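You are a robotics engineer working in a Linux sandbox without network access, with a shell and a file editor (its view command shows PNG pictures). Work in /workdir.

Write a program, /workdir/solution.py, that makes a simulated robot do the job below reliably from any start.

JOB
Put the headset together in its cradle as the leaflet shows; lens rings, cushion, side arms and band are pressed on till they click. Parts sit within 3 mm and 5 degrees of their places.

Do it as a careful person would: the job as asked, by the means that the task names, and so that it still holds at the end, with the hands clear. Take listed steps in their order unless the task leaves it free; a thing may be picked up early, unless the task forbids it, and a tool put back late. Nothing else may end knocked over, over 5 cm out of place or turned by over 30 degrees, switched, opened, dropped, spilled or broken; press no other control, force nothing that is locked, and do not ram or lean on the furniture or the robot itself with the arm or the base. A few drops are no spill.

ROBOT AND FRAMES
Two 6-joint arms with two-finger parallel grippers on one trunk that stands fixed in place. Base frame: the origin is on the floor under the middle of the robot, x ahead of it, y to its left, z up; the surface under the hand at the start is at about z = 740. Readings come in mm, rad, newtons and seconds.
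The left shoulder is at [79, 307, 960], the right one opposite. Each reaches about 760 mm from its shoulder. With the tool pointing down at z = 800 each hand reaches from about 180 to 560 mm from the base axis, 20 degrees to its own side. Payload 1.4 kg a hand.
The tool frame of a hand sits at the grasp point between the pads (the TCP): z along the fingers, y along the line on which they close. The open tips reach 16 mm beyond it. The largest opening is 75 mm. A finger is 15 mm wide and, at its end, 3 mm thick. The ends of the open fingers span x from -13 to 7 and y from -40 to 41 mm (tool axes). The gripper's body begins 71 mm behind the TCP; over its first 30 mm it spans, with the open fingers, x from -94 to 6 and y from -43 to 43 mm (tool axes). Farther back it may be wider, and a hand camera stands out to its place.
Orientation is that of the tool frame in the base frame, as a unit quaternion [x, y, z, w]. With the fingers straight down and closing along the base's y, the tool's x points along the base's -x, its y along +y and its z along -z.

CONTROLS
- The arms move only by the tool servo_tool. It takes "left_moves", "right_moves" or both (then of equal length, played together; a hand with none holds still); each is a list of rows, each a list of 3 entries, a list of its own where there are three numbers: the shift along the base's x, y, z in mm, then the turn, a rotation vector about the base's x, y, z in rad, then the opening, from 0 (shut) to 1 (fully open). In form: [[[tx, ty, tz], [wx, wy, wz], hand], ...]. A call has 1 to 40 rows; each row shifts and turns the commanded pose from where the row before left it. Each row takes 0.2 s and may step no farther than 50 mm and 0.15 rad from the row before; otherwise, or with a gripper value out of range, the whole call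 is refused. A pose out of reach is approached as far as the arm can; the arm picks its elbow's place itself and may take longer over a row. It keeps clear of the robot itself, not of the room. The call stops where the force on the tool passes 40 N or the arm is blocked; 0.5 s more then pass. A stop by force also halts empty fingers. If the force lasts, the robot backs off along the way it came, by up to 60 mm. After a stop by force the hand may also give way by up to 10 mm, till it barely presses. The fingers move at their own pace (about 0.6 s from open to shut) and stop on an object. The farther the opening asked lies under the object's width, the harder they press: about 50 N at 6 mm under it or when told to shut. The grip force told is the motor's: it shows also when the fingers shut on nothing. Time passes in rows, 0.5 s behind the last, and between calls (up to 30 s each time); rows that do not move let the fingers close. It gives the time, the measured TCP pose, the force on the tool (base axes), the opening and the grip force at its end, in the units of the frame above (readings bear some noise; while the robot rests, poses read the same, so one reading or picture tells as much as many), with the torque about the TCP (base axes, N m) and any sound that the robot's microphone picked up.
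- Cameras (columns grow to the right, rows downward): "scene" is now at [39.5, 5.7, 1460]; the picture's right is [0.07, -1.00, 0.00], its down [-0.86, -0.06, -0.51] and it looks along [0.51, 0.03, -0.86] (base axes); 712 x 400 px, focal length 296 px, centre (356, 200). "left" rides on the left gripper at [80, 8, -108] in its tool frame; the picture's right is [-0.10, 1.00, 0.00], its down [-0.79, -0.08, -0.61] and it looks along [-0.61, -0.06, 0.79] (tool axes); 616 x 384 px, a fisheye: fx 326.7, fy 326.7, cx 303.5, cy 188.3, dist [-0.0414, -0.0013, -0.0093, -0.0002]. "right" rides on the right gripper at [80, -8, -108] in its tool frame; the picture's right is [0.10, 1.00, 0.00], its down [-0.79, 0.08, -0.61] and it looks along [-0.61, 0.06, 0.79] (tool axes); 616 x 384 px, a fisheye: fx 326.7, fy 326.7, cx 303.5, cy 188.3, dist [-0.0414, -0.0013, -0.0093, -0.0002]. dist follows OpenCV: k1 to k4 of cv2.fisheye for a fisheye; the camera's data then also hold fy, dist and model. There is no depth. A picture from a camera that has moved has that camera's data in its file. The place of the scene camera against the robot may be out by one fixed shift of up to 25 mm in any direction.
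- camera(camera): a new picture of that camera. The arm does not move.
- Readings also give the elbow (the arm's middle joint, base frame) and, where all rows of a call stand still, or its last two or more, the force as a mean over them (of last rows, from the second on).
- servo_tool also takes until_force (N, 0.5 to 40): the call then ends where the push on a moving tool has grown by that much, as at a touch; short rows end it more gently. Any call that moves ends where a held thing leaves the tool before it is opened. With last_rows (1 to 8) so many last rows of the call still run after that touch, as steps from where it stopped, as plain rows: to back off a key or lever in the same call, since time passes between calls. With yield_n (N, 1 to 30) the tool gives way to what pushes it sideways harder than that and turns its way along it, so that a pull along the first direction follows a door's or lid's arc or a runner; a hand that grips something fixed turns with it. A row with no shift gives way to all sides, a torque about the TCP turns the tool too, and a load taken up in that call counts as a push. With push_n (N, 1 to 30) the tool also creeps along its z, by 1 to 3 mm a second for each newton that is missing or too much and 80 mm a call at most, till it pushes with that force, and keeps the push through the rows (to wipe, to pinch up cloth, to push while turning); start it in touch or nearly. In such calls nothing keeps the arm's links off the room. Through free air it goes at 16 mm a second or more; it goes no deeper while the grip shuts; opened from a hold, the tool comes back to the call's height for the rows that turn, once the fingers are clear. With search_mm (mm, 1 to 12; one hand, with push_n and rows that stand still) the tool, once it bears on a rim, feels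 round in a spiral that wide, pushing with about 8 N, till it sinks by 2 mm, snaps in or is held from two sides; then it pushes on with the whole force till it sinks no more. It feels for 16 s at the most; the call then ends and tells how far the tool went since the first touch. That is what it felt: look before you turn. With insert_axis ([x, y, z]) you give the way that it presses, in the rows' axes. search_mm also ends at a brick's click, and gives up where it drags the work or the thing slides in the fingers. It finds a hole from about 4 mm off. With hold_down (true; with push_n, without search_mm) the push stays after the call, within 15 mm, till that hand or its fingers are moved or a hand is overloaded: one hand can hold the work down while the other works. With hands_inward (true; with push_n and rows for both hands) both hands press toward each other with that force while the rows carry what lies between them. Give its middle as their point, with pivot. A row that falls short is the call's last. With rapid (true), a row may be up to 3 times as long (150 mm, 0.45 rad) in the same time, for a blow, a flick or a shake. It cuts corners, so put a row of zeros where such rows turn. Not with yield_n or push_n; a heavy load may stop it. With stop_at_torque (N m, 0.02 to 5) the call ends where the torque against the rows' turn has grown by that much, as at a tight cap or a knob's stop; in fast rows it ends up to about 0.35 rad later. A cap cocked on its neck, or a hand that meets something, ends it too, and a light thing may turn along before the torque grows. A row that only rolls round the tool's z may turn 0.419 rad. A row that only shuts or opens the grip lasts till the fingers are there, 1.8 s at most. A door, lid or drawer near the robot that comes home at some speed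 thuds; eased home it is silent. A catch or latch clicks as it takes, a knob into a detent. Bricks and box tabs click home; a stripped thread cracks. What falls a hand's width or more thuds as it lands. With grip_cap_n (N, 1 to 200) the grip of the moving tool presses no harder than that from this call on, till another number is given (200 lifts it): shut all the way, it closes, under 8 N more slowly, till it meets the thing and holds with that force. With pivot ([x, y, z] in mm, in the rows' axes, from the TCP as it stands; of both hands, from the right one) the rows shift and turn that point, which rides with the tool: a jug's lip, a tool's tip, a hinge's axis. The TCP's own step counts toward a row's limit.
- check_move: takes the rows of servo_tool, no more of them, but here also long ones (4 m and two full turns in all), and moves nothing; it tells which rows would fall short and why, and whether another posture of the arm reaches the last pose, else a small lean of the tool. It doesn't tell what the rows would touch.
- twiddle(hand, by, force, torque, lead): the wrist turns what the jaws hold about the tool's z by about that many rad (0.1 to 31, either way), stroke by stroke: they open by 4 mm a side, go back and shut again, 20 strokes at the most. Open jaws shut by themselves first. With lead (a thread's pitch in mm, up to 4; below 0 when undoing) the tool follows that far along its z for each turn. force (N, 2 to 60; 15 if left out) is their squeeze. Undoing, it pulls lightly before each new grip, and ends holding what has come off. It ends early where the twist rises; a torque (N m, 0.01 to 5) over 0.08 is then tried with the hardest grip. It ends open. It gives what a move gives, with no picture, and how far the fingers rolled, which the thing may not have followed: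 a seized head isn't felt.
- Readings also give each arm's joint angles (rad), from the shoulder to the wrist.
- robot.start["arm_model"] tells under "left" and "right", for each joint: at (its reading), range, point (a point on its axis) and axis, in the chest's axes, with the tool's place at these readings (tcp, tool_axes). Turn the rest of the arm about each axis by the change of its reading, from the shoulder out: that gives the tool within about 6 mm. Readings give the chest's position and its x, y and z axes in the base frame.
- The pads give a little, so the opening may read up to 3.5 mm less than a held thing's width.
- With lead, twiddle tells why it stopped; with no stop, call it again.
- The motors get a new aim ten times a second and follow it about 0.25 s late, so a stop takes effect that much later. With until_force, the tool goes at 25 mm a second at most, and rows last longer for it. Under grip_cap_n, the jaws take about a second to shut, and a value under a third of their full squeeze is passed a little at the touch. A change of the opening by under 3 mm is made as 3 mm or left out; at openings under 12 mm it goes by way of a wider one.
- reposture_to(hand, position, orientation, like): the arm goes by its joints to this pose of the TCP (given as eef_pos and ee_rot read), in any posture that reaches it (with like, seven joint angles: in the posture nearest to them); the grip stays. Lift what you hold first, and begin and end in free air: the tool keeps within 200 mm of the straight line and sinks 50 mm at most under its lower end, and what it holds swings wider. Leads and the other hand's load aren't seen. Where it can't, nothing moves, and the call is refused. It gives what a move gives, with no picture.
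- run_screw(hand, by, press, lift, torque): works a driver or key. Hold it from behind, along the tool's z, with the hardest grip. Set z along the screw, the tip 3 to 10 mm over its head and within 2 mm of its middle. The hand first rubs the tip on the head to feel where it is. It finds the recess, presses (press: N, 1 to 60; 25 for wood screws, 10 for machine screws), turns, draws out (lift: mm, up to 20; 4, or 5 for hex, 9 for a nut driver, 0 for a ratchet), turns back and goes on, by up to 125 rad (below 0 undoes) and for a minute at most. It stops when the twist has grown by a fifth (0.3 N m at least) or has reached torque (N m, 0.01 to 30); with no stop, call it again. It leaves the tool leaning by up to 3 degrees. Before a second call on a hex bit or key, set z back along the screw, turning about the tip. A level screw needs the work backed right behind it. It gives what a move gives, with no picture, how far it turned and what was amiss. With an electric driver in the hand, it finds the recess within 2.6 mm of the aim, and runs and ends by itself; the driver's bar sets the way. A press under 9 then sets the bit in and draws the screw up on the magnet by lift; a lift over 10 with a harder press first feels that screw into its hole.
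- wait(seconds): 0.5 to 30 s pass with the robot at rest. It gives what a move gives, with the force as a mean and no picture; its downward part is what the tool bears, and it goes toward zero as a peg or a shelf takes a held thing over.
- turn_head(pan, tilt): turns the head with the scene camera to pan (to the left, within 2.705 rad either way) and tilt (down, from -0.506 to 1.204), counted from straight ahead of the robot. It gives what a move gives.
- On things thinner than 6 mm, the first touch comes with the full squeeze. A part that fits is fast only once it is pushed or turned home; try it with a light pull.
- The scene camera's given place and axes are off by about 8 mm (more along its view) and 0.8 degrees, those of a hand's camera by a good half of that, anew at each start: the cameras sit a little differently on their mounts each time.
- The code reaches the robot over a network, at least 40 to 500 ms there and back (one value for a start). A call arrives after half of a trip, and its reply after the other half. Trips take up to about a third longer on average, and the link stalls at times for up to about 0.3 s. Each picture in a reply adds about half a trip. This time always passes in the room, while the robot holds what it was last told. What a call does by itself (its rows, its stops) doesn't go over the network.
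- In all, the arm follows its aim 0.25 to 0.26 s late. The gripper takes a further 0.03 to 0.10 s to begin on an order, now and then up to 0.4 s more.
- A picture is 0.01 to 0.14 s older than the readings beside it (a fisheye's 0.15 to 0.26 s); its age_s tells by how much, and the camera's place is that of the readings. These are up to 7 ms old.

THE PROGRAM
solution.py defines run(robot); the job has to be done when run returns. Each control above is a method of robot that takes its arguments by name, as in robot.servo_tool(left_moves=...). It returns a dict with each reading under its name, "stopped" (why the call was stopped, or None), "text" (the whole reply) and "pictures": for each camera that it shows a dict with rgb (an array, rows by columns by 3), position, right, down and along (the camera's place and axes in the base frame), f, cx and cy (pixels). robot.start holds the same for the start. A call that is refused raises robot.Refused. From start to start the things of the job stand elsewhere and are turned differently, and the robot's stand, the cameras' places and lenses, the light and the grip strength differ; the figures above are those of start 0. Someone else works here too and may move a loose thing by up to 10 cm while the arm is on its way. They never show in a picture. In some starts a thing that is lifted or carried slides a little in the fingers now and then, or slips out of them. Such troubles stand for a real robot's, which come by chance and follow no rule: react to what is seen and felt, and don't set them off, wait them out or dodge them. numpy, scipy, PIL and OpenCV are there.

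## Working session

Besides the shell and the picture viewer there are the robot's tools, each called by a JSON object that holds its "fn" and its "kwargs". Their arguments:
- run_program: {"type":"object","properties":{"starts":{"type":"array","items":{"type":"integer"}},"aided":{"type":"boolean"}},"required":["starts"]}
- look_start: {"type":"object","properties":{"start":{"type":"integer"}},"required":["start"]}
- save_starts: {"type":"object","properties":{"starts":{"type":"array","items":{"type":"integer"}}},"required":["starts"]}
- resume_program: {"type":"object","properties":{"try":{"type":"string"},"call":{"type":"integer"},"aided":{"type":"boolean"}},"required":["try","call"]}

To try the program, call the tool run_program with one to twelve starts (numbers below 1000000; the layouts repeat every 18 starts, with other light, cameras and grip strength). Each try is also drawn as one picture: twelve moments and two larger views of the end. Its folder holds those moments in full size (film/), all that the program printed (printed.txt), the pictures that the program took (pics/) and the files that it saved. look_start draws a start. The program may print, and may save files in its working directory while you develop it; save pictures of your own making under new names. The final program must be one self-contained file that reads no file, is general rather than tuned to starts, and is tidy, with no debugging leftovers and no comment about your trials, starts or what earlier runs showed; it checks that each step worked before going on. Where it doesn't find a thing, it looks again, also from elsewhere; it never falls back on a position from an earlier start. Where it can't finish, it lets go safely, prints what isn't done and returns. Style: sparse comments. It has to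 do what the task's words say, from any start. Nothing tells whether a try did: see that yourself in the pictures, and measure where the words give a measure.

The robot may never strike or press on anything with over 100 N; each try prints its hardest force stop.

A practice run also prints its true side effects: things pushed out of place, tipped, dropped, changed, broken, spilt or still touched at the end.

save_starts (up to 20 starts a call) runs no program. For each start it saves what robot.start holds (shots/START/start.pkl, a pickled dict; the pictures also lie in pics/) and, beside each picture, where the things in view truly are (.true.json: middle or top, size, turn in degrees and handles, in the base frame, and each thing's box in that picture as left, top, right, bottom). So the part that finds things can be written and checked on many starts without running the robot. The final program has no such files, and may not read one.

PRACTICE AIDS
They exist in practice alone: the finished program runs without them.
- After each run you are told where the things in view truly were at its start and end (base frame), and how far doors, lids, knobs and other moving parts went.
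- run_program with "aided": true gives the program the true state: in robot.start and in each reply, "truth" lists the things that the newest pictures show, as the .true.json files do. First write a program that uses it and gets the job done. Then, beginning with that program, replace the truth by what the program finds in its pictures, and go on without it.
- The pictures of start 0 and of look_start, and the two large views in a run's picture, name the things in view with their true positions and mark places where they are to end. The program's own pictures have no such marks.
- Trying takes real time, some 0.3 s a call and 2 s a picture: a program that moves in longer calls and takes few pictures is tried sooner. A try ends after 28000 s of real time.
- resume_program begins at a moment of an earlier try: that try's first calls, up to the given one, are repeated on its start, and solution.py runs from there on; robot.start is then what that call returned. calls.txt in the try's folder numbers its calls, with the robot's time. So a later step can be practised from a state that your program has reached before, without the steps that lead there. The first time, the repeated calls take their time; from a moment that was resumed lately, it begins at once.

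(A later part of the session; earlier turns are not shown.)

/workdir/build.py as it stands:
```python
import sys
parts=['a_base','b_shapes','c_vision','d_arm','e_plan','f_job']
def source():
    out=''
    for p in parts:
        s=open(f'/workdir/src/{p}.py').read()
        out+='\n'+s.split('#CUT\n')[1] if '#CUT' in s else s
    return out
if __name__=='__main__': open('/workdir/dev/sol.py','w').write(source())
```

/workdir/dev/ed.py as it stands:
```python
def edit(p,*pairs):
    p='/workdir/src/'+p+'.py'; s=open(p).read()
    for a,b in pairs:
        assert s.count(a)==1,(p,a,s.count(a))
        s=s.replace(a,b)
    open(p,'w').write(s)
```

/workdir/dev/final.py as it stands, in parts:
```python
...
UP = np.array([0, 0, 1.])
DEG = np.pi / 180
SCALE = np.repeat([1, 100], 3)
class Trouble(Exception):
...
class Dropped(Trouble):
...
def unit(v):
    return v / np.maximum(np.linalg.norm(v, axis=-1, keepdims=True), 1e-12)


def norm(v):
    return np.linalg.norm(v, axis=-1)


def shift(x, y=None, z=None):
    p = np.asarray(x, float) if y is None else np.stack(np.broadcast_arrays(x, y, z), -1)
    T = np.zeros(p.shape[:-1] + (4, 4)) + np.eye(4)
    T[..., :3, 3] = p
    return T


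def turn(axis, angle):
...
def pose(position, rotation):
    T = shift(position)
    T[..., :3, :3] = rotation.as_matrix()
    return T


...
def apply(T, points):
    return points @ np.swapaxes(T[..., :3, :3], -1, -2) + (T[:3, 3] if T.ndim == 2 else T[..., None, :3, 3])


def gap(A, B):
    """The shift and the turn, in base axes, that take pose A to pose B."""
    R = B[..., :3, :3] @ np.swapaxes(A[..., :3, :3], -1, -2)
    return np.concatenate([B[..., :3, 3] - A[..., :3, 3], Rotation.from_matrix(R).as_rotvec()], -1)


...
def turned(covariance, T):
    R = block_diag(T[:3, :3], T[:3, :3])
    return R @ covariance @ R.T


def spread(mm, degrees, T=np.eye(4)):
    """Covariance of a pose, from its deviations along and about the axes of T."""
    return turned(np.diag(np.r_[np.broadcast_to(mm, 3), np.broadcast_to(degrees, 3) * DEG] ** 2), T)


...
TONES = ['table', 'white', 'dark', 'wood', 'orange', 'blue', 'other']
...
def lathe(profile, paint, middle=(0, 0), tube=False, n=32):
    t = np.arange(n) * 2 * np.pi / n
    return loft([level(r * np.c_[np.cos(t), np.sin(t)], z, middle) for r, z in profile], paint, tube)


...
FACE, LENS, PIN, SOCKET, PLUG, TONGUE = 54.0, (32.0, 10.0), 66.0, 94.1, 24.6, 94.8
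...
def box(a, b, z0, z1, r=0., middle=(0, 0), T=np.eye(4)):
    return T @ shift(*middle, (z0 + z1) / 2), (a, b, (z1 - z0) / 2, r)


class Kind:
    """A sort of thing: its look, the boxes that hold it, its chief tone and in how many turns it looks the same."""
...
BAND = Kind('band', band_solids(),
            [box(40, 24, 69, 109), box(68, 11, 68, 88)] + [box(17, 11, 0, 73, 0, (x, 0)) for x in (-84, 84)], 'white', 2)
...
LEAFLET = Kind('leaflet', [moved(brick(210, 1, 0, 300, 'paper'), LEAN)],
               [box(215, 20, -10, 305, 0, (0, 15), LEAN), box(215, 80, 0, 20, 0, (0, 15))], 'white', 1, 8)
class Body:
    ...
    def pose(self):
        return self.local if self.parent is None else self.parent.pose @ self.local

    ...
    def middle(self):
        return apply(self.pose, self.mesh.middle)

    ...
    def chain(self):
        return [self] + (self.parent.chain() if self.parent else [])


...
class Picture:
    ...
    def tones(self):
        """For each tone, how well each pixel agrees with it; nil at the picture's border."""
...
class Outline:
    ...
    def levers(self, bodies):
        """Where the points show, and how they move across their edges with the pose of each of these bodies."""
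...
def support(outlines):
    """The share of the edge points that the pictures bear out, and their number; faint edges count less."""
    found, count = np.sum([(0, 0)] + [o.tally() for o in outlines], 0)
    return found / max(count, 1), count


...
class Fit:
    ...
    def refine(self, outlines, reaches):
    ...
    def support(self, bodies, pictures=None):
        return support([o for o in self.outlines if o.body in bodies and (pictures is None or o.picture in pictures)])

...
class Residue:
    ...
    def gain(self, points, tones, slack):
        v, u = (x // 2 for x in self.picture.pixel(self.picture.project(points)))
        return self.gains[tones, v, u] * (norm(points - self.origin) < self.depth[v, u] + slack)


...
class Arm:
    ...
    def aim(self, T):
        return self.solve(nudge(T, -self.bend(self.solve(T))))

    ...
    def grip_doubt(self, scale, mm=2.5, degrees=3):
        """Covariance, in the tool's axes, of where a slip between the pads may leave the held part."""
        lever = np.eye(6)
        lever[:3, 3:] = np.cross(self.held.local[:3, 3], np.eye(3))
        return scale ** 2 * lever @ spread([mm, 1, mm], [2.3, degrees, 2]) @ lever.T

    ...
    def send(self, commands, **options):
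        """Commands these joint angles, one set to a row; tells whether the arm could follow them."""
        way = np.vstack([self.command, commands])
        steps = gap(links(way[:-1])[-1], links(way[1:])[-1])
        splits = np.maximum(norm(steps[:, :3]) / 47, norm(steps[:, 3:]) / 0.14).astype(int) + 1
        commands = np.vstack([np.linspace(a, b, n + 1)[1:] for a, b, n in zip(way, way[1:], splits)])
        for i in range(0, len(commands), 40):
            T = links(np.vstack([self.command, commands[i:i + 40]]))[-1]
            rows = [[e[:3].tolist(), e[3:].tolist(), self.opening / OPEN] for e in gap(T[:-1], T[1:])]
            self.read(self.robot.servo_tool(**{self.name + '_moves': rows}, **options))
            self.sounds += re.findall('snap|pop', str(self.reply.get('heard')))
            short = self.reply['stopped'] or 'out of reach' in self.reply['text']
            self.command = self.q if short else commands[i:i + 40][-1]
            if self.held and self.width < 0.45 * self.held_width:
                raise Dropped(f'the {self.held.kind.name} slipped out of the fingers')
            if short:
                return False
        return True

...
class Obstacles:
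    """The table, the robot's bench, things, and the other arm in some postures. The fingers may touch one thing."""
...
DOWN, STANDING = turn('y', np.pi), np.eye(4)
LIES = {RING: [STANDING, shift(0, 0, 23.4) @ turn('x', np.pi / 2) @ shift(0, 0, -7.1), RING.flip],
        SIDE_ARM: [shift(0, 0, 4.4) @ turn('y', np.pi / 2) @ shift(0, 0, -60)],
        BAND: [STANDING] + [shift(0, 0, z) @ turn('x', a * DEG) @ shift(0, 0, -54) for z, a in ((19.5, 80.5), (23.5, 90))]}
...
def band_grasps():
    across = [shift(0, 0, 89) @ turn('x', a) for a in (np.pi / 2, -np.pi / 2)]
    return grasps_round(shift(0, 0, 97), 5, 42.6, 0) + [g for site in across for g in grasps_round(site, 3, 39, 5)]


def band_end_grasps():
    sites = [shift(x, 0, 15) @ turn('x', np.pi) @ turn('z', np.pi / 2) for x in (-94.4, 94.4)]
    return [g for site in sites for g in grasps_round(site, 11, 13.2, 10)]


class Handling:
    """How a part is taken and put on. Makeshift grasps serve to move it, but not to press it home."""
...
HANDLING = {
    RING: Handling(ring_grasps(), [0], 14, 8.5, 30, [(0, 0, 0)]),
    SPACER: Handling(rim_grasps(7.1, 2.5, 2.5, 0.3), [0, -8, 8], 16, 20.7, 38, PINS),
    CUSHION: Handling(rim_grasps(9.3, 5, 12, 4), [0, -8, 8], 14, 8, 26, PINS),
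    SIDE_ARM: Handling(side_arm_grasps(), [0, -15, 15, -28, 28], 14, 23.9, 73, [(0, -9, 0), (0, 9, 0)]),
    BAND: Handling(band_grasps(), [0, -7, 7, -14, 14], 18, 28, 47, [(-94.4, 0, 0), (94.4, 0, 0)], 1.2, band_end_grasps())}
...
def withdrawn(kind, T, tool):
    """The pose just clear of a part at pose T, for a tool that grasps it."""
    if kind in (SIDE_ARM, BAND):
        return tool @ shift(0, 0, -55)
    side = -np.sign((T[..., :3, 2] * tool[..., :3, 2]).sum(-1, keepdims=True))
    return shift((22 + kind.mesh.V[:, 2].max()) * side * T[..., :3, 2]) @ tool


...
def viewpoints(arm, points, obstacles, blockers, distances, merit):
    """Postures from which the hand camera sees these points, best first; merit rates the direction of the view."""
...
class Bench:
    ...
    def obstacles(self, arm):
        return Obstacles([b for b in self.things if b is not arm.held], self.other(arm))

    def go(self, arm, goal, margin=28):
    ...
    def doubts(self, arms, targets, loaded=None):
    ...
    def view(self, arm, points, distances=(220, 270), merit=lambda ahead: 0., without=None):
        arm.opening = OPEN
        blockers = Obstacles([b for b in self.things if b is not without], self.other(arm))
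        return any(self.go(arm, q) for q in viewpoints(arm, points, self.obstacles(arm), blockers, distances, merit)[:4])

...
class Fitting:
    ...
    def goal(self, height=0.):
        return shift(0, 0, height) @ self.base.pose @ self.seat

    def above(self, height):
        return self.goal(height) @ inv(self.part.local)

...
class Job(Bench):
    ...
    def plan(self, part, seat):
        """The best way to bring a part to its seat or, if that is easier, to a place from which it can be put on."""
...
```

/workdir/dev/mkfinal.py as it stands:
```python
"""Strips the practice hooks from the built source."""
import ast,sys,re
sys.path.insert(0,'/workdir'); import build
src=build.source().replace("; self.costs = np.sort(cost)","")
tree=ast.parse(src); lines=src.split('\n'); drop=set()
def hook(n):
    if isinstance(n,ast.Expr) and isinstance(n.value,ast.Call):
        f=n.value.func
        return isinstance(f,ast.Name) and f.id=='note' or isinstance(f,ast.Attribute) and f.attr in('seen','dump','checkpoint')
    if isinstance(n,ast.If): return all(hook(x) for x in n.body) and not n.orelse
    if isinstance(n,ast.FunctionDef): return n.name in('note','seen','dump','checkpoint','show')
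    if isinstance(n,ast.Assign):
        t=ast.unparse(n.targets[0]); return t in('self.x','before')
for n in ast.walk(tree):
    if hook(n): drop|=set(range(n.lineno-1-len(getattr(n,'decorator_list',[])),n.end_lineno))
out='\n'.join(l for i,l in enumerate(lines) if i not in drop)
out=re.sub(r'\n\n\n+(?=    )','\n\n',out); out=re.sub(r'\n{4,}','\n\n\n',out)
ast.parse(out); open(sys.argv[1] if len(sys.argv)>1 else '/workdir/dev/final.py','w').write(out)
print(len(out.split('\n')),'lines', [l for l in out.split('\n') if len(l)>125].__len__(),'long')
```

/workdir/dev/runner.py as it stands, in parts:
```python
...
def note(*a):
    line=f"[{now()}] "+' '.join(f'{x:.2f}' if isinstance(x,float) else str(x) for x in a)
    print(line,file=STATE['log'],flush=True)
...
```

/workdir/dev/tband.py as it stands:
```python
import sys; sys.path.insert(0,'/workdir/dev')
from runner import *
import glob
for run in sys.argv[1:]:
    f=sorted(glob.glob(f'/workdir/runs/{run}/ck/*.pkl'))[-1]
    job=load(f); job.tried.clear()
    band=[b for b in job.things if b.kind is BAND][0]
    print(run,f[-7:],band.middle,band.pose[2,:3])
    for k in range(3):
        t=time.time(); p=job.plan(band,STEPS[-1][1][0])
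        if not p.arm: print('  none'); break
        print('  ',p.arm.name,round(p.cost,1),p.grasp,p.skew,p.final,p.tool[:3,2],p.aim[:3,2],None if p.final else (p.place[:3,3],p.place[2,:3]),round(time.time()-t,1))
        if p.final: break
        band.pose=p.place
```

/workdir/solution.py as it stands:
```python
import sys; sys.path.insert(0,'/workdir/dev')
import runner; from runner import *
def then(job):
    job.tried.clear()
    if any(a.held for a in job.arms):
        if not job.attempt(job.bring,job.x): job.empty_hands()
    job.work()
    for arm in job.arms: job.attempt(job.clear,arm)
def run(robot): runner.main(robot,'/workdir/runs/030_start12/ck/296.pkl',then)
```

```bash
cd /workdir && python3 - <<'E'
import sys; sys.path.insert(0,'/workdir/dev'); from ed import edit
edit('a_base',('''class Dropped(Trouble):
    pass


''',''))
edit('d_arm',("raise Dropped(","raise Trouble("),
("    rows = [(front, inner), (front, outer), (back, inner), (back, inner + 2.8), ((front + back) / 2, (inner + outer) / 2 + 1.4)]",
 "    rows = [(front, inner), (front, outer), (back, inner), (back, inner + 2.8),\n            ((front + back) / 2, (inner + outer) / 2 + 1.4)]"))
edit('c_vision',
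('"""Fits the targets\' outlines. A hunt names a body to seek within a wider doubt if some things fit some pictures badly."""',
 '"""Fits the targets\' outlines. Each hunt seeks a body more widely if its things fit its pictures badly."""'),
("""    yaws = np.arange(-135, -44, 10) if kind is LEAFLET else np.arange(0, 360 / (kind.turns if abs(lie[2, 2]) > 0.9 else 1), 15)
    turns = turn('z', yaws * DEG)
""","""    period = 360 / kind.turns if abs(lie[2, 2]) > 0.9 else 360
    turns = turn('z', DEG * (np.arange(-135, -44, 10) if kind is LEAFLET else np.arange(0, period, 15)))
"""),
("        gains = [view.gain(P, tones[faces], 3 + mm) * np.maximum((unit(view.origin - P) * N).sum(-1), 0) for view in views]",
 "        gains = [v.gain(P, tones[faces], 3 + mm) * np.maximum((unit(v.origin - P) * N).sum(-1), 0) for v in views]"))
edit('e_plan',
("        BAND: [STANDING] + [shift(0, 0, z) @ turn('x', a * DEG) @ shift(0, 0, -54) for z, a in ((19.5, 80.5), (23.5, 90))]}",
 "        BAND: [STANDING] + [shift(0, 0, z) @ turn('x', a * DEG) @ shift(0, 0, -54)\n                            for z, a in ((19.5, 80.5), (23.5, 90))]}"),
("""    az, el, distance, roll, pitch = (x.ravel() for x in np.meshgrid(
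        np.arange(-180, 180, 15) * DEG, np.arange(20, 71, 10) * DEG, distances, np.arange(-90, 91, 22.5) * DEG, [0.3, 0.1]))
""","""    ranges = np.arange(-180, 180, 15) * DEG, np.arange(20, 71, 10) * DEG, distances, np.arange(-90, 91, 22.5) * DEG
    az, el, distance, roll, pitch = (x.ravel() for x in np.meshgrid(*ranges, [0.3, 0.1]))
"""),
("    BAND: Handling(band_grasps(), [0, -7, 7, -14, 14], 18, 28, 47, [(-94.4, 0, 0), (94.4, 0, 0)], 1.2, band_end_grasps())}",
 "    BAND: Handling(band_grasps(), [0, -7, 7, -14, 14], 18, 28, 47, [(-94.4, 0, 0), (94.4, 0, 0)],\n                   weight=1.2, makeshifts=band_end_grasps())}"))
edit('f_job',
("""        postures = [arm.aim(T) for T in (self.above(handling.hover), self.above(0), withdrawn(part.kind, self.goal(), self.above(0)))]
        marks = np.vstack([apply(self.goal(h), handling.guides) for h in (self.engage - 25, self.engage, handling.hover + 15)] +
                          [self.base.middle + 25 * UP])
""","""        tools = self.above(handling.hover), self.above(0), withdrawn(part.kind, self.goal(), self.above(0))
        postures, heights = [arm.aim(T) for T in tools], (self.engage - 25, self.engage, handling.hover + 15)
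        marks = np.vstack([apply(self.goal(h), handling.guides) for h in heights] + [self.base.middle + 25 * UP])
"""),
("""        anchors, scene, poses = [b for b in bench.things if self.base.chain()[-1] in b.chain()], bench.scene(), (arm.tool.pose, helper.tool.pose)
        doubt = {**bench.doubts(bench.arms, anchors), helper.tool: spread(3, 0.6), part: turned(arm.grip_doubt(1), arm.tool.pose)}
""","""        anchors = [b for b in bench.things if self.base.chain()[-1] in b.chain()]
        scene, poses = bench.scene(), (arm.tool.pose, helper.tool.pose)
        doubt = bench.doubts(bench.arms, anchors)
        doubt.update({helper.tool: spread(3, 0.6), part: turned(arm.grip_doubt(1), arm.tool.pose)})
"""),
("""        for attempt in range(2):
            part.local = self.seat
""","""        for _ in range(2):
            part.local = self.seat
"""),
("""            if share > 0.55 and count > 15 and beside < 2.5 and height < 3.5 - 1.5 * self.final and part.pose[2, 2] > np.cos(3 * DEG):
""","""            seen, upright = share > 0.55 and count > 15, part.pose[2, 2] > np.cos(3 * DEG)
            if seen and upright and beside < 2.5 and height < (2 if self.final else 3.5):
"""),
("""        x, y, yaw = (v.ravel() for v in np.meshgrid(np.arange(330, 600, 45), np.arange(-450, 460, 45), np.arange(12) * np.pi / 6))
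""","""        grid = np.meshgrid(np.arange(330, 600, 45), np.arange(-450, 460, 45), np.arange(12) * np.pi / 6)
        x, y, yaw = (v.ravel() for v in grid)
"""),
("""            for i in np.argsort(there + np.minimum(on, 30) + way - 50 * np.array([bool(base) for base, _ in places]))[:30]:
""","""            in_hole = np.array([bool(base) for base, _ in places])
            for i in np.argsort(there + np.minimum(on, 30) + way - 50 * in_hole)[:30]:
"""),
("""        self.tried[plan.arm, part] += 1.5 * (norm(gap(HANDLING[kind].grasps[plan.grasp], HANDLING[kind].grasps) * SCALE) < 25)
""","""        grasps = HANDLING[kind].grasps
        self.tried[plan.arm, part] += 1.5 * (norm(gap(grasps[plan.grasp], grasps) * SCALE) < 25)
"""),
("except (Trouble, self.robot.Refused) as trouble:\n            note('TROUBLE', trouble)","except (Trouble, self.robot.Refused, ValueError) as trouble:\n            note('TROUBLE', trouble, '' if isinstance(trouble, Trouble) else __import__('traceback').format_exc())"),
)
E
sed -i 's/raise Dropped/raise Trouble/' dev/runner.py
sed -i 's/^src=build.source().replace("; self.costs = np.sort(cost)","")/src=build.source().replace("; self.costs = np.sort(cost)","").replace("fit = align([picture], self.things","align([picture], self.things")/' dev/mkfinal.py
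python3 build.py && python3 dev/mkfinal.py && awk 'length>120 {print FILENAME":"NR": "length": "$0}' dev/final.py; python3 dev/unused.py
```

```text
2009 lines 0 long
dev/final.py:248: 121: FINGER = np.array([(-62.5, -87, 14.4, 24.1), (-49.2, -64.6, 3.8, 23.5), (-11.3, -27.8, 0.65, 7.6), (15.3, -5.6, 0, 2.8)])
dev/final.py:297: 122:              [box(83, 47, 0, FACE, 29), box(102, 14, 0, FACE)] + [box(3, 3, FACE, 75.5, 3, (x, 0)) for x in (-PIN, PIN)] +
dev/final.py:304: 121: RING = Kind('lens ring', [lathe([(23.4, 0), (23.4, 14.2), (20, 14.2), (20, 0)], 'blue blue lens blue', tube=True, n=40)],
dev/final.py:314: 121:             [box(40, 24, 69, 109), box(68, 11, 68, 88)] + [box(17, 11, 0, 73, 0, (x, 0)) for x in (-84, 84)], 'white', 2)
dev/final.py:581: 121:         levers = [o.levers(self.bodies)[1] * (o.contrast * o.density ** 0.5)[:, None] for o in outlines if len(o.points)]
dev/final.py:619: 122:             fit.refine([o for o in fit.outlines if len(o.points) > 9 and support([o])[0] > least], (3 - (least > 0.4), 2))
dev/final.py:729: 121:     area = norm(np.cross(corners[:, 1] - corners[:, 0], corners[:, 2] - corners[:, 0])) * (tones != TONES.index('other'))
dev/final.py:1243: 122:     return max((lie @ A for lie in LIES.get(kind, [STANDING]) for A in kind.alike), key=lambda lie: T[2, :3] @ lie[2, :3])
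dev/final.py:1256: 121:     return abs(body.middle[2] - apply(rest, body.mesh.middle)[2]) > 4 or body.pose[2, :3] @ rest[2, :3] < np.cos(5 * DEG)
dev/final.py:1463: 121:         return any(self.go(arm, q) for q in viewpoints(arm, points, self.obstacles(arm), blockers, distances, merit)[:4])
dev/final.py:1760: 121:                     Obstacles([b for b in self.things if b is not part] + [placed], touch=placed), 8, handling.hover)[:2]
global _
global _
```

```bash
cd /workdir && python3 - <<'E'
import sys; sys.path.insert(0,'/workdir/dev'); from ed import edit
edit('b_shapes',
("FINGER = np.array([(-62.5, -87, 14.4, 24.1), (-49.2, -64.6, 3.8, 23.5), (-11.3, -27.8, 0.65, 7.6), (15.3, -5.6, 0, 2.8)])",
 "FINGER = np.array([(-62.5, -87, 14.4, 24.1), (-49.2, -64.6, 3.8, 23.5),\n                   (-11.3, -27.8, 0.65, 7.6), (15.3, -5.6, 0, 2.8)])"),
("             [box(83, 47, 0, FACE, 29), box(102, 14, 0, FACE)] + [box(3, 3, FACE, 75.5, 3, (x, 0)) for x in (-PIN, PIN)] +",
 "             [box(83, 47, 0, FACE, 29), box(102, 14, 0, FACE)] +\n             [box(3, 3, FACE, 75.5, 3, (x, 0)) for x in (-PIN, PIN)] +"),
("RING = Kind('lens ring', [lathe([(23.4, 0), (23.4, 14.2), (20, 14.2), (20, 0)], 'blue blue lens blue', tube=True, n=40)],",
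 "RING = Kind('lens ring',\n            [lathe([(23.4, 0), (23.4, 14.2), (20, 14.2), (20, 0)], 'blue blue lens blue', tube=True, n=40)],"),
("[box(17, 11, 0, 73, 0, (x, 0)) for x in (-84, 84)], 'white', 2)","[box(17, 11, 0, 73, 0, (x, 0)) for x in (-84, 84)],\n            'white', 2)"))
edit('c_vision',
("        levers = [o.levers(self.bodies)[1] * (o.contrast * o.density ** 0.5)[:, None] for o in outlines if len(o.points)]",
 "        levers = [o.levers(self.bodies)[1] * (o.contrast * o.density ** 0.5)[:, None]\n                  for o in outlines if len(o.points)]"),
("""        for least in (0.3, 0.5):
            fit.refine([o for o in fit.outlines if len(o.points) > 9 and support([o])[0] > least], (3 - (least > 0.4), 2))
""","""        for least, reach in ((0.3, 3), (0.5, 2)):
            fit.refine([o for o in fit.outlines if len(o.points) > 9 and support([o])[0] > least], (reach, 2))
"""),
("    area = norm(np.cross(corners[:, 1] - corners[:, 0], corners[:, 2] - corners[:, 0])) * (tones != TONES.index('other'))",
 "    area = norm(np.cross(corners[:, 1] - corners[:, 0], corners[:, 2] - corners[:, 0]))\n    area[tones == TONES.index('other')] = 0"))
edit('f_job',
("    return max((lie @ A for lie in LIES.get(kind, [STANDING]) for A in kind.alike), key=lambda lie: T[2, :3] @ lie[2, :3])",
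 "    lies = [lie @ A for lie in LIES.get(kind, [STANDING]) for A in kind.alike]\n    return max(lies, key=lambda lie: T[2, :3] @ lie[2, :3])"),
("    return abs(body.middle[2] - apply(rest, body.mesh.middle)[2]) > 4 or body.pose[2, :3] @ rest[2, :3] < np.cos(5 * DEG)",
 "    raised = abs(body.middle[2] - apply(rest, body.mesh.middle)[2]) > 4\n    return raised or body.pose[2, :3] @ rest[2, :3] < np.cos(5 * DEG)"),
("        return any(self.go(arm, q) for q in viewpoints(arm, points, self.obstacles(arm), blockers, distances, merit)[:4])",
 "        postures = viewpoints(arm, points, self.obstacles(arm), blockers, distances, merit)\n        return any(self.go(arm, q) for q in postures[:4])"),
("""        return rate(arm, part.kind, T, np.arange(len(handling.grasps)) if index is None else index,
                    Obstacles([b for b in self.things if b is not part] + [placed], touch=placed), 8, handling.hover)[:2]
""","""        obstacles = Obstacles([b for b in self.things if b is not part] + [placed], touch=placed)
        return rate(arm, part.kind, T, obstacles, 8, handling.hover)[:2]
"""),
("def puttings(self, arm, part, T, index=None):","def puttings(self, arm, part, T):"),
("""        cost, tools, skews = rate(arm, part.kind, part.pose, np.arange(len(handling.grasps)),
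                                  Obstacles(self.things, touch=part), handling.gape, 28, handling.skews)
""","""        obstacles = Obstacles(self.things, touch=part)
        cost, tools, skews = rate(arm, part.kind, part.pose, obstacles, handling.gape, 28, handling.skews)
"""))
edit('e_plan',
("def rate(arm, kind, T, index, obstacles, gape, rise, skews=(0,)):\n    \"\"\"The cost of each of these grasps on","def rate(arm, kind, T, obstacles, gape, rise, skews=(0,)):\n    \"\"\"The cost of each grasp on"),
("@ handling.grasps[index]\n","@ handling.grasps\n"),
("handling.widths[index], obstacles","handling.widths, obstacles"),
("best = cost.argmin(0), np.arange(len(index))","best = cost.argmin(0), np.arange(len(handling.grasps))"))
E
grep -n "puttings(" src/f_job.py; python3 build.py && python3 dev/mkfinal.py && awk 'length>120 {print FILENAME":"NR": "length": "$0}' dev/final.py; python3 dev/unused.py; python3 dev/tband.py 030_start1; time python3 dev/fake.py 3 | tail -5
```

```text
573:    def puttings(self, arm, part, T):
600:        seatings = {arm: self.puttings(arm, part, self.visor.pose @ seat) for arm in self.arms}
628:                puttings = {arm: self.puttings(arm, part, poses[i]) for arm in self.arms}
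2018 lines 0 long
global _
global _
030_start1 355.pkl [ 663.2 -214.3  793.9] [ 0. -0. -1.]
   right 26.8 174 0.0 False [ 0.9  0.1 -0.5] [-0.2  0.4 -0.9] (array([402. ,  88.2, 763.5]), array([0., 1., 0.])) 0.9
   left 6.7 55 0.0 True [ 0.  0. -1.] [ 1. -0.  0.] None 0.1
The headset is together.
real	1m20.497s
user	1m19.067s
sys	0m0.793s
```

```bash
cd /workdir && cp dev/wrapper.py solution.py && cat solution.py && rm -rf src_034 && cp -r src src_034
```

```text
import sys; sys.path.insert(0,'/workdir/dev')
import runner
def run(robot): runner.main(robot)
```

{"fn": "run_program", "kwargs": {"starts": [79,80,81,82,83,84,85,86,87,88,89,90]}}

```text
start 79: the program ran to its end; ended at 604 s after 259 calls; force stops 0; side effects: none; picture: runs/034_start79/film.png
truly, at the start (base frame, mm): spacer frame middle [459.0, 309.0, 746.0], turned 1.0 degrees; lens ring middle [369.0, -2.0, 747.0], turned 7.0 degrees; side arm middle [576.0, -66.0, 807.0], turned 13.0 degrees; lens ring middle [502.0, -26.0, 747.0], turned -97.0 degrees; side arm middle [620.0, -56.0, 807.0], turned 13.0 degrees; face cushion middle [401.0, 487.0, 754.0], turned 8.0 degrees; battery band middle [382.0, -346.0, 798.0], turned -146.0 degrees; band rest middle [402.0, -290.0, 751.0], turned 8.0 degrees; headset visor middle [500.0, 120.0, 783.0], turned -90.0 degrees; slotted block middle [598.0, -61.0, 752.0], turned 13.0 degrees
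truly, at the end (base frame, mm): spacer frame middle [499.0, 119.0, 800.0], turned -91.0 degrees; lens ring middle [510.0, 151.0, 802.0], turned 5.0 degrees; side arm middle [501.0, 213.0, 832.0], turned -92.0 degrees; lens ring middle [509.0, 87.0, 802.0], turned -99.0 degrees; side arm middle [498.0, 25.0, 832.0], turned 89.0 degrees; face cushion middle [500.0, 119.0, 820.0], turned -91.0 degrees; battery band middle [500.0, 119.0, 919.0], turned -91.0 degrees
The headset is together.

start 80: the program ran to its end; ended at 701 s after 286 calls; force stops 0; side effects: none; picture: runs/034_start80/film.png
truly, at the start (base frame, mm): spacer frame middle [610.0, 219.0, 746.0], turned -2.0 degrees; lens ring middle [360.0, 85.0, 747.0], turned 128.0 degrees; side arm middle [397.0, -192.0, 807.0], turned -16.0 degrees; lens ring middle [404.0, 5.0, 747.0], turned -84.0 degrees; side arm middle [441.0, -204.0, 807.0], turned -16.0 degrees; face cushion middle [597.0, 449.0, 754.0], turned -5.0 degrees; battery band middle [508.0, -394.0, 798.0], turned -7.0 degrees; slotted block middle [419.0, -198.0, 752.0], turned -16.0 degrees; band rest middle [564.0, -393.0, 751.0], turned -20.0 degrees
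truly, at the end (base frame, mm): spacer frame middle [550.0, 19.0, 800.0], turned -91.0 degrees; lens ring middle [560.0, -13.0, 802.0], turned 121.0 degrees; side arm middle [552.0, 113.0, 832.0], turned 90.0 degrees; lens ring middle [561.0, 51.0, 802.0], turned -85.0 degrees; side arm middle [549.0, -75.0, 832.0], turned -91.0 degrees; face cushion middle [550.0, 19.0, 820.0], turned -91.0 degrees; battery band middle [550.0, 19.0, 919.0], turned 89.0 degrees
the lens ring is no longer where it was
the cushion did not click
The headset is together.

start 81: the program ran to its end; ended at 573 s after 243 calls; force stops 0; side effects: none; picture: runs/034_start81/film.png
truly, at the start (base frame, mm): spacer frame middle [345.0, 161.0, 746.0], turned 166.0 degrees; lens ring middle [600.0, -138.0, 747.0], turned 68.0 degrees; side arm middle [562.0, -4.0, 807.0], turned 18.0 degrees; lens ring middle [481.0, -16.0, 747.0], turned -97.0 degrees; side arm middle [605.0, 9.0, 807.0], turned 18.0 degrees; face cushion middle [381.0, 583.0, 754.0], turned -76.0 degrees; battery band middle [442.0, -251.0, 798.0], turned -15.0 degrees; headset visor middle [500.0, 170.0, 783.0], turned -90.0 degrees; band rest middle [507.0, -249.0, 751.0], turned -5.0 degrees; slotted block middle [584.0, 2.0, 752.0], turned 18.0 degrees
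truly, at the end (base frame, mm): spacer frame middle [499.0, 169.0, 800.0], turned -91.0 degrees; lens ring middle [509.0, 137.0, 802.0], turned 111.0 degrees; side arm middle [500.0, 263.0, 832.0], turned -92.0 degrees; lens ring middle [510.0, 201.0, 802.0], turned -142.0 degrees; side arm middle [499.0, 75.0, 832.0], turned 89.0 degrees; face cushion middle [500.0, 169.0, 820.0], turned -90.0 degrees; battery band middle [500.0, 169.0, 919.0], turned 89.0 degrees
The headset is together.

start 82: the program ran to its end; ended at 633 s after 280 calls; force stops 0; side effects: none; picture: runs/034_start82/film.png
truly, at the start (base frame, mm): spacer frame middle [380.0, 255.0, 746.0], turned -104.0 degrees; lens ring middle [405.0, -109.0, 747.0], turned 50.0 degrees; side arm middle [481.0, -164.0, 807.0], turned -1.0 degrees; lens ring middle [497.0, -52.0, 747.0], turned 125.0 degrees; side arm middle [526.0, -164.0, 807.0], turned -1.0 degrees; face cushion middle [563.0, 450.0, 754.0], turned 89.0 degrees; battery band middle [459.0, -285.0, 798.0], turned 39.0 degrees; headset visor middle [550.0, 120.0, 783.0], turned -90.0 degrees; slotted block middle [504.0, -164.0, 752.0], turned -1.0 degrees
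truly, at the end (base frame, mm): spacer frame middle [549.0, 119.0, 800.0], turned -90.0 degrees; lens ring middle [559.0, 151.0, 802.0], turned 45.0 degrees; side arm middle [550.0, 213.0, 832.0], turned 89.0 degrees; lens ring middle [559.0, 87.0, 802.0], turned 91.0 degrees; side arm middle [549.0, 25.0, 832.0], turned -90.0 degrees; face cushion middle [549.0, 119.0, 820.0], turned -90.0 degrees; battery band middle [549.0, 119.0, 919.0], turned 90.0 degrees
the lens ring is no longer where it was
The headset is together.

start 83: the program ran to its end; ended at 706 s after 265 calls; force stops 0; side effects: none; picture: runs/034_start83/film.png
truly, at the start (base frame, mm): spacer frame middle [359.0, 318.0, 746.0], turned -119.0 degrees; lens ring middle [334.0, -115.0, 747.0], turned -20.0 degrees; side arm middle [476.0, -5.0, 807.0], turned -28.0 degrees; lens ring middle [360.0, 102.0, 747.0], turned 158.0 degrees; side arm middle [516.0, -27.0, 807.0], turned -28.0 degrees; face cushion middle [559.0, 422.0, 754.0], turned 12.0 degrees; battery band middle [505.0, -285.0, 798.0], turned 81.0 degrees; headset visor middle [500.0, 170.0, 783.0], turned -90.0 degrees; slotted block middle [496.0, -16.0, 752.0], turned -28.0 degrees; band rest middle [561.0, -235.0, 751.0], turned -29.0 degrees
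truly, at the end (base frame, mm): spacer frame middle [499.0, 169.0, 800.0], turned -91.0 degrees; lens ring middle [510.0, 201.0, 802.0], turned -22.0 degrees; side arm middle [500.0, 263.0, 832.0], turned -92.0 degrees; lens ring middle [509.0, 137.0, 802.0], turned 7.0 degrees; side arm middle [499.0, 75.0, 832.0], turned -90.0 degrees; face cushion middle [499.0, 169.0, 820.0], turned -91.0 degrees; battery band middle [499.0, 169.0, 919.0], turned 90.0 degrees
The headset is together.

start 84: the program ran to its end; ended at 594 s after 252 calls; force stops 0; side effects: none; picture: runs/034_start84/film.png
truly, at the start (base frame, mm): spacer frame middle [444.0, 273.0, 746.0], turned -177.0 degrees; lens ring middle [309.0, -36.0, 747.0], turned -104.0 degrees; side arm middle [363.0, -221.0, 807.0], turned 11.0 degrees; lens ring middle [492.0, -90.0, 747.0], turned 127.0 degrees; side arm middle [407.0, -212.0, 807.0], turned 11.0 degrees; face cushion middle [362.0, 450.0, 754.0], turned 175.0 degrees; battery band middle [589.0, -352.0, 794.0], turned -126.0 degrees; band rest middle [480.0, -305.0, 751.0], turned 0.0 degrees; slotted block middle [385.0, -217.0, 752.0], turned 11.0 degrees
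truly, at the end (base frame, mm): spacer frame middle [499.0, 69.0, 800.0], turned -90.0 degrees; lens ring middle [509.0, 101.0, 802.0], turned -93.0 degrees; side arm middle [499.0, 163.0, 832.0], turned 90.0 degrees; lens ring middle [509.0, 37.0, 802.0], turned 107.0 degrees; side arm middle [499.0, -25.0, 832.0], turned -89.0 degrees; face cushion middle [499.0, 69.0, 820.0], turned -90.0 degrees; battery band middle [499.0, 69.0, 919.0], turned -90.0 degrees
the spacer is no longer where it was
The headset is together.

start 85: the program ran to its end; ended at 700 s after 309 calls; force stops 0; side effects: none; picture: runs/034_start85/film.png
truly, at the start (base frame, mm): spacer frame middle [484.0, 305.0, 746.0], turned 161.0 degrees; lens ring middle [458.0, 143.0, 747.0], turned 152.0 degrees; side arm middle [468.0, -215.0, 807.0], turned -17.0 degrees; lens ring middle [397.0, -18.0, 747.0], turned 178.0 degrees; side arm middle [511.0, -228.0, 807.0], turned -17.0 degrees; face cushion middle [699.0, 381.0, 754.0], turned 141.0 degrees; battery band middle [549.0, -342.0, 798.0], turned 172.0 degrees; slotted block middle [490.0, -222.0, 752.0], turned -17.0 degrees
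truly, at the end (base frame, mm): spacer frame middle [599.0, 69.0, 800.0], turned -90.0 degrees; lens ring middle [609.0, 101.0, 802.0], turned 124.0 degrees; side arm middle [599.0, -25.0, 832.0], turned -90.0 degrees; lens ring middle [609.0, 37.0, 802.0], turned -167.0 degrees; side arm middle [599.0, 163.0, 832.0], turned 90.0 degrees; face cushion middle [599.0, 69.0, 820.0], turned -90.0 degrees; battery band middle [599.0, 69.0, 919.0], turned -90.0 degrees
the cushion did not click
The headset is together.

start 86: the program ran to its end; ended at 645 s after 280 calls; force stops 0; side effects: none; picture: runs/034_start86/film.png
truly, at the start (base frame, mm): spacer frame middle [546.0, 252.0, 746.0], turned -11.0 degrees; lens ring middle [470.0, 95.0, 747.0], turned -167.0 degrees; side arm middle [450.0, -196.0, 807.0], turned -12.0 degrees; lens ring middle [433.0, -47.0, 747.0], turned 174.0 degrees; side arm middle [494.0, -205.0, 807.0], turned -12.0 degrees; face cushion middle [467.0, 446.0, 754.0], turned -117.0 degrees; battery band middle [682.0, -401.0, 798.0], turned 108.0 degrees; slotted block middle [472.0, -200.0, 752.0], turned -12.0 degrees; band rest middle [633.0, -322.0, 751.0], turned 4.0 degrees
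truly, at the end (base frame, mm): spacer frame middle [599.0, 69.0, 800.0], turned -90.0 degrees; lens ring middle [609.0, 37.0, 802.0], turned 179.0 degrees; side arm middle [599.0, 163.0, 832.0], turned 90.0 degrees; lens ring middle [609.0, 101.0, 802.0], turned 172.0 degrees; side arm middle [599.0, -25.0, 832.0], turned -88.0 degrees; face cushion middle [599.0, 69.0, 820.0], turned -90.0 degrees; battery band middle [599.0, 69.0, 919.0], turned 90.0 degrees
the cushion did not click
The headset is together.

start 87: the program ran to its end; ended at 1082 s after 428 calls; force stops 0; side effects: none; picture: runs/034_start87/film.png
truly, at the start (base frame, mm): spacer frame middle [370.0, 372.0, 746.0], turned -175.0 degrees; lens ring middle [333.0, 193.0, 747.0], turned 153.0 degrees; side arm middle [496.0, -71.0, 807.0], turned 12.0 degrees; lens ring middle [365.0, -26.0, 747.0], turned 84.0 degrees; side arm middle [540.0, -62.0, 807.0], turned 12.0 degrees; face cushion middle [396.0, 540.0, 754.0], turned -139.0 degrees; battery band middle [560.0, -268.0, 798.0], turned 149.0 degrees; headset visor middle [500.0, 170.0, 783.0], turned -90.0 degrees; slotted block middle [518.0, -66.0, 752.0], turned 12.0 degrees; band rest middle [529.0, -192.0, 751.0], turned 2.0 degrees; leaflet middle [714.0, 165.0, 873.0], turned -83.0 degrees
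truly, at the end (base frame, mm): spacer frame middle [500.0, 176.0, 804.0], turned -91.0 degrees; lens ring middle [509.0, 144.0, 804.0], turned -27.0 degrees; side arm middle [499.0, 81.0, 831.0], turned 89.0 degrees; lens ring middle [510.0, 208.0, 807.0], turned 83.0 degrees; side arm middle [501.0, 269.0, 841.0], turned 88.0 degrees; face cushion middle [500.0, 175.0, 824.0], turned -91.0 degrees; battery band middle [500.0, 170.0, 923.0], turned -91.0 degrees
the side arm could not be made out in the hand
the side arm could not be made out in the hand
the side arm could not be made out in the hand
The headset is together.

start 88: the program ran to its end; ended at 593 s after 266 calls; force stops 0; side effects: none; picture: runs/034_start88/film.png
truly, at the start (base frame, mm): spacer frame middle [459.0, 261.0, 746.0], turned -20.0 degrees; lens ring middle [347.0, -26.0, 747.0], turned 130.0 degrees; side arm middle [400.0, -197.0, 807.0], turned -15.0 degrees; lens ring middle [539.0, -96.0, 747.0], turned -40.0 degrees; side arm middle [443.0, -208.0, 807.0], turned -15.0 degrees; face cushion middle [512.0, 427.0, 754.0], turned -27.0 degrees; battery band middle [511.0, -400.0, 798.0], turned -130.0 degrees; slotted block middle [422.0, -203.0, 752.0], turned -15.0 degrees; band rest middle [480.0, -305.0, 751.0], turned 0.0 degrees; headset visor middle [500.0, 70.0, 783.0], turned -90.0 degrees
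truly, at the end (base frame, mm): spacer frame middle [499.0, 69.0, 800.0], turned -90.0 degrees; lens ring middle [509.0, 101.0, 802.0], turned 129.0 degrees; side arm middle [499.0, 163.0, 832.0], turned -89.0 degrees; lens ring middle [509.0, 37.0, 802.0], turned 4.0 degrees; side arm middle [499.0, -25.0, 832.0], turned -90.0 degrees; face cushion middle [499.0, 69.0, 820.0], turned -90.0 degrees; battery band middle [499.0, 69.0, 919.0], turned -90.0 degrees
the cushion did not click
The headset is together.

start 89: the program ran to its end; ended at 894 s after 380 calls; force stops 0; side effects: none; picture: runs/034_start89/film.png
truly, at the start (base frame, mm): spacer frame middle [369.0, 193.0, 746.0], turned 83.0 degrees; lens ring middle [354.0, -97.0, 747.0], turned 66.0 degrees; side arm middle [471.0, -132.0, 807.0], turned 21.0 degrees; lens ring middle [603.0, -77.0, 747.0], turned 2.0 degrees; side arm middle [513.0, -116.0, 807.0], turned 21.0 degrees; face cushion middle [467.0, 413.0, 754.0], turned 14.0 degrees; battery band middle [394.0, -383.0, 794.0], turned -171.0 degrees; headset visor middle [500.0, 70.0, 783.0], turned -90.0 degrees; band rest middle [396.0, -325.0, 751.0], turned 26.0 degrees; slotted block middle [492.0, -124.0, 752.0], turned 21.0 degrees
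truly, at the end (base frame, mm): spacer frame middle [499.0, 70.0, 800.0], turned -90.0 degrees; lens ring middle [509.0, 102.0, 802.0], turned 65.0 degrees; side arm middle [499.0, 164.0, 832.0], turned 91.0 degrees; lens ring middle [509.0, 38.0, 802.0], turned -14.0 degrees; side arm middle [500.0, -24.0, 832.0], turned 91.0 degrees; face cushion middle [499.0, 70.0, 820.0], turned -90.0 degrees; battery band middle [499.0, 70.0, 919.0], turned 91.0 degrees
the fingers missed the cushion
the cushion did not click
the band slipped out of the fingers
the band was not found
The headset is together.

start 90: the program ran to its end; ended at 617 s after 273 calls; force stops 0; side effects: none; picture: runs/034_start90/film.png
truly, at the start (base frame, mm): spacer frame middle [436.0, 202.0, 746.0], turned 10.0 degrees; lens ring middle [386.0, -210.0, 747.0], turned 65.0 degrees; side arm middle [475.0, -214.0, 807.0], turned 24.0 degrees; lens ring middle [607.0, -246.0, 747.0], turned 18.0 degrees; side arm middle [516.0, -196.0, 807.0], turned 24.0 degrees; face cushion middle [434.0, 383.0, 754.0], turned 141.0 degrees; battery band middle [618.0, -498.0, 794.0], turned 72.0 degrees; slotted block middle [496.0, -205.0, 752.0], turned 24.0 degrees; headset visor middle [500.0, -30.0, 783.0], turned -90.0 degrees; band rest middle [608.0, -432.0, 751.0], turned -28.0 degrees
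truly, at the end (base frame, mm): spacer frame middle [499.0, -30.0, 800.0], turned -90.0 degrees; lens ring middle [509.0, -61.0, 802.0], turned 33.0 degrees; side arm middle [499.0, 65.0, 832.0], turned 90.0 degrees; lens ring middle [509.0, 3.0, 802.0], turned 63.0 degrees; side arm middle [499.0, -123.0, 832.0], turned 90.0 degrees; face cushion middle [499.0, -29.0, 820.0], turned -90.0 degrees; battery band middle [499.0, -29.0, 919.0], turned 90.0 degrees
The headset is together.
```

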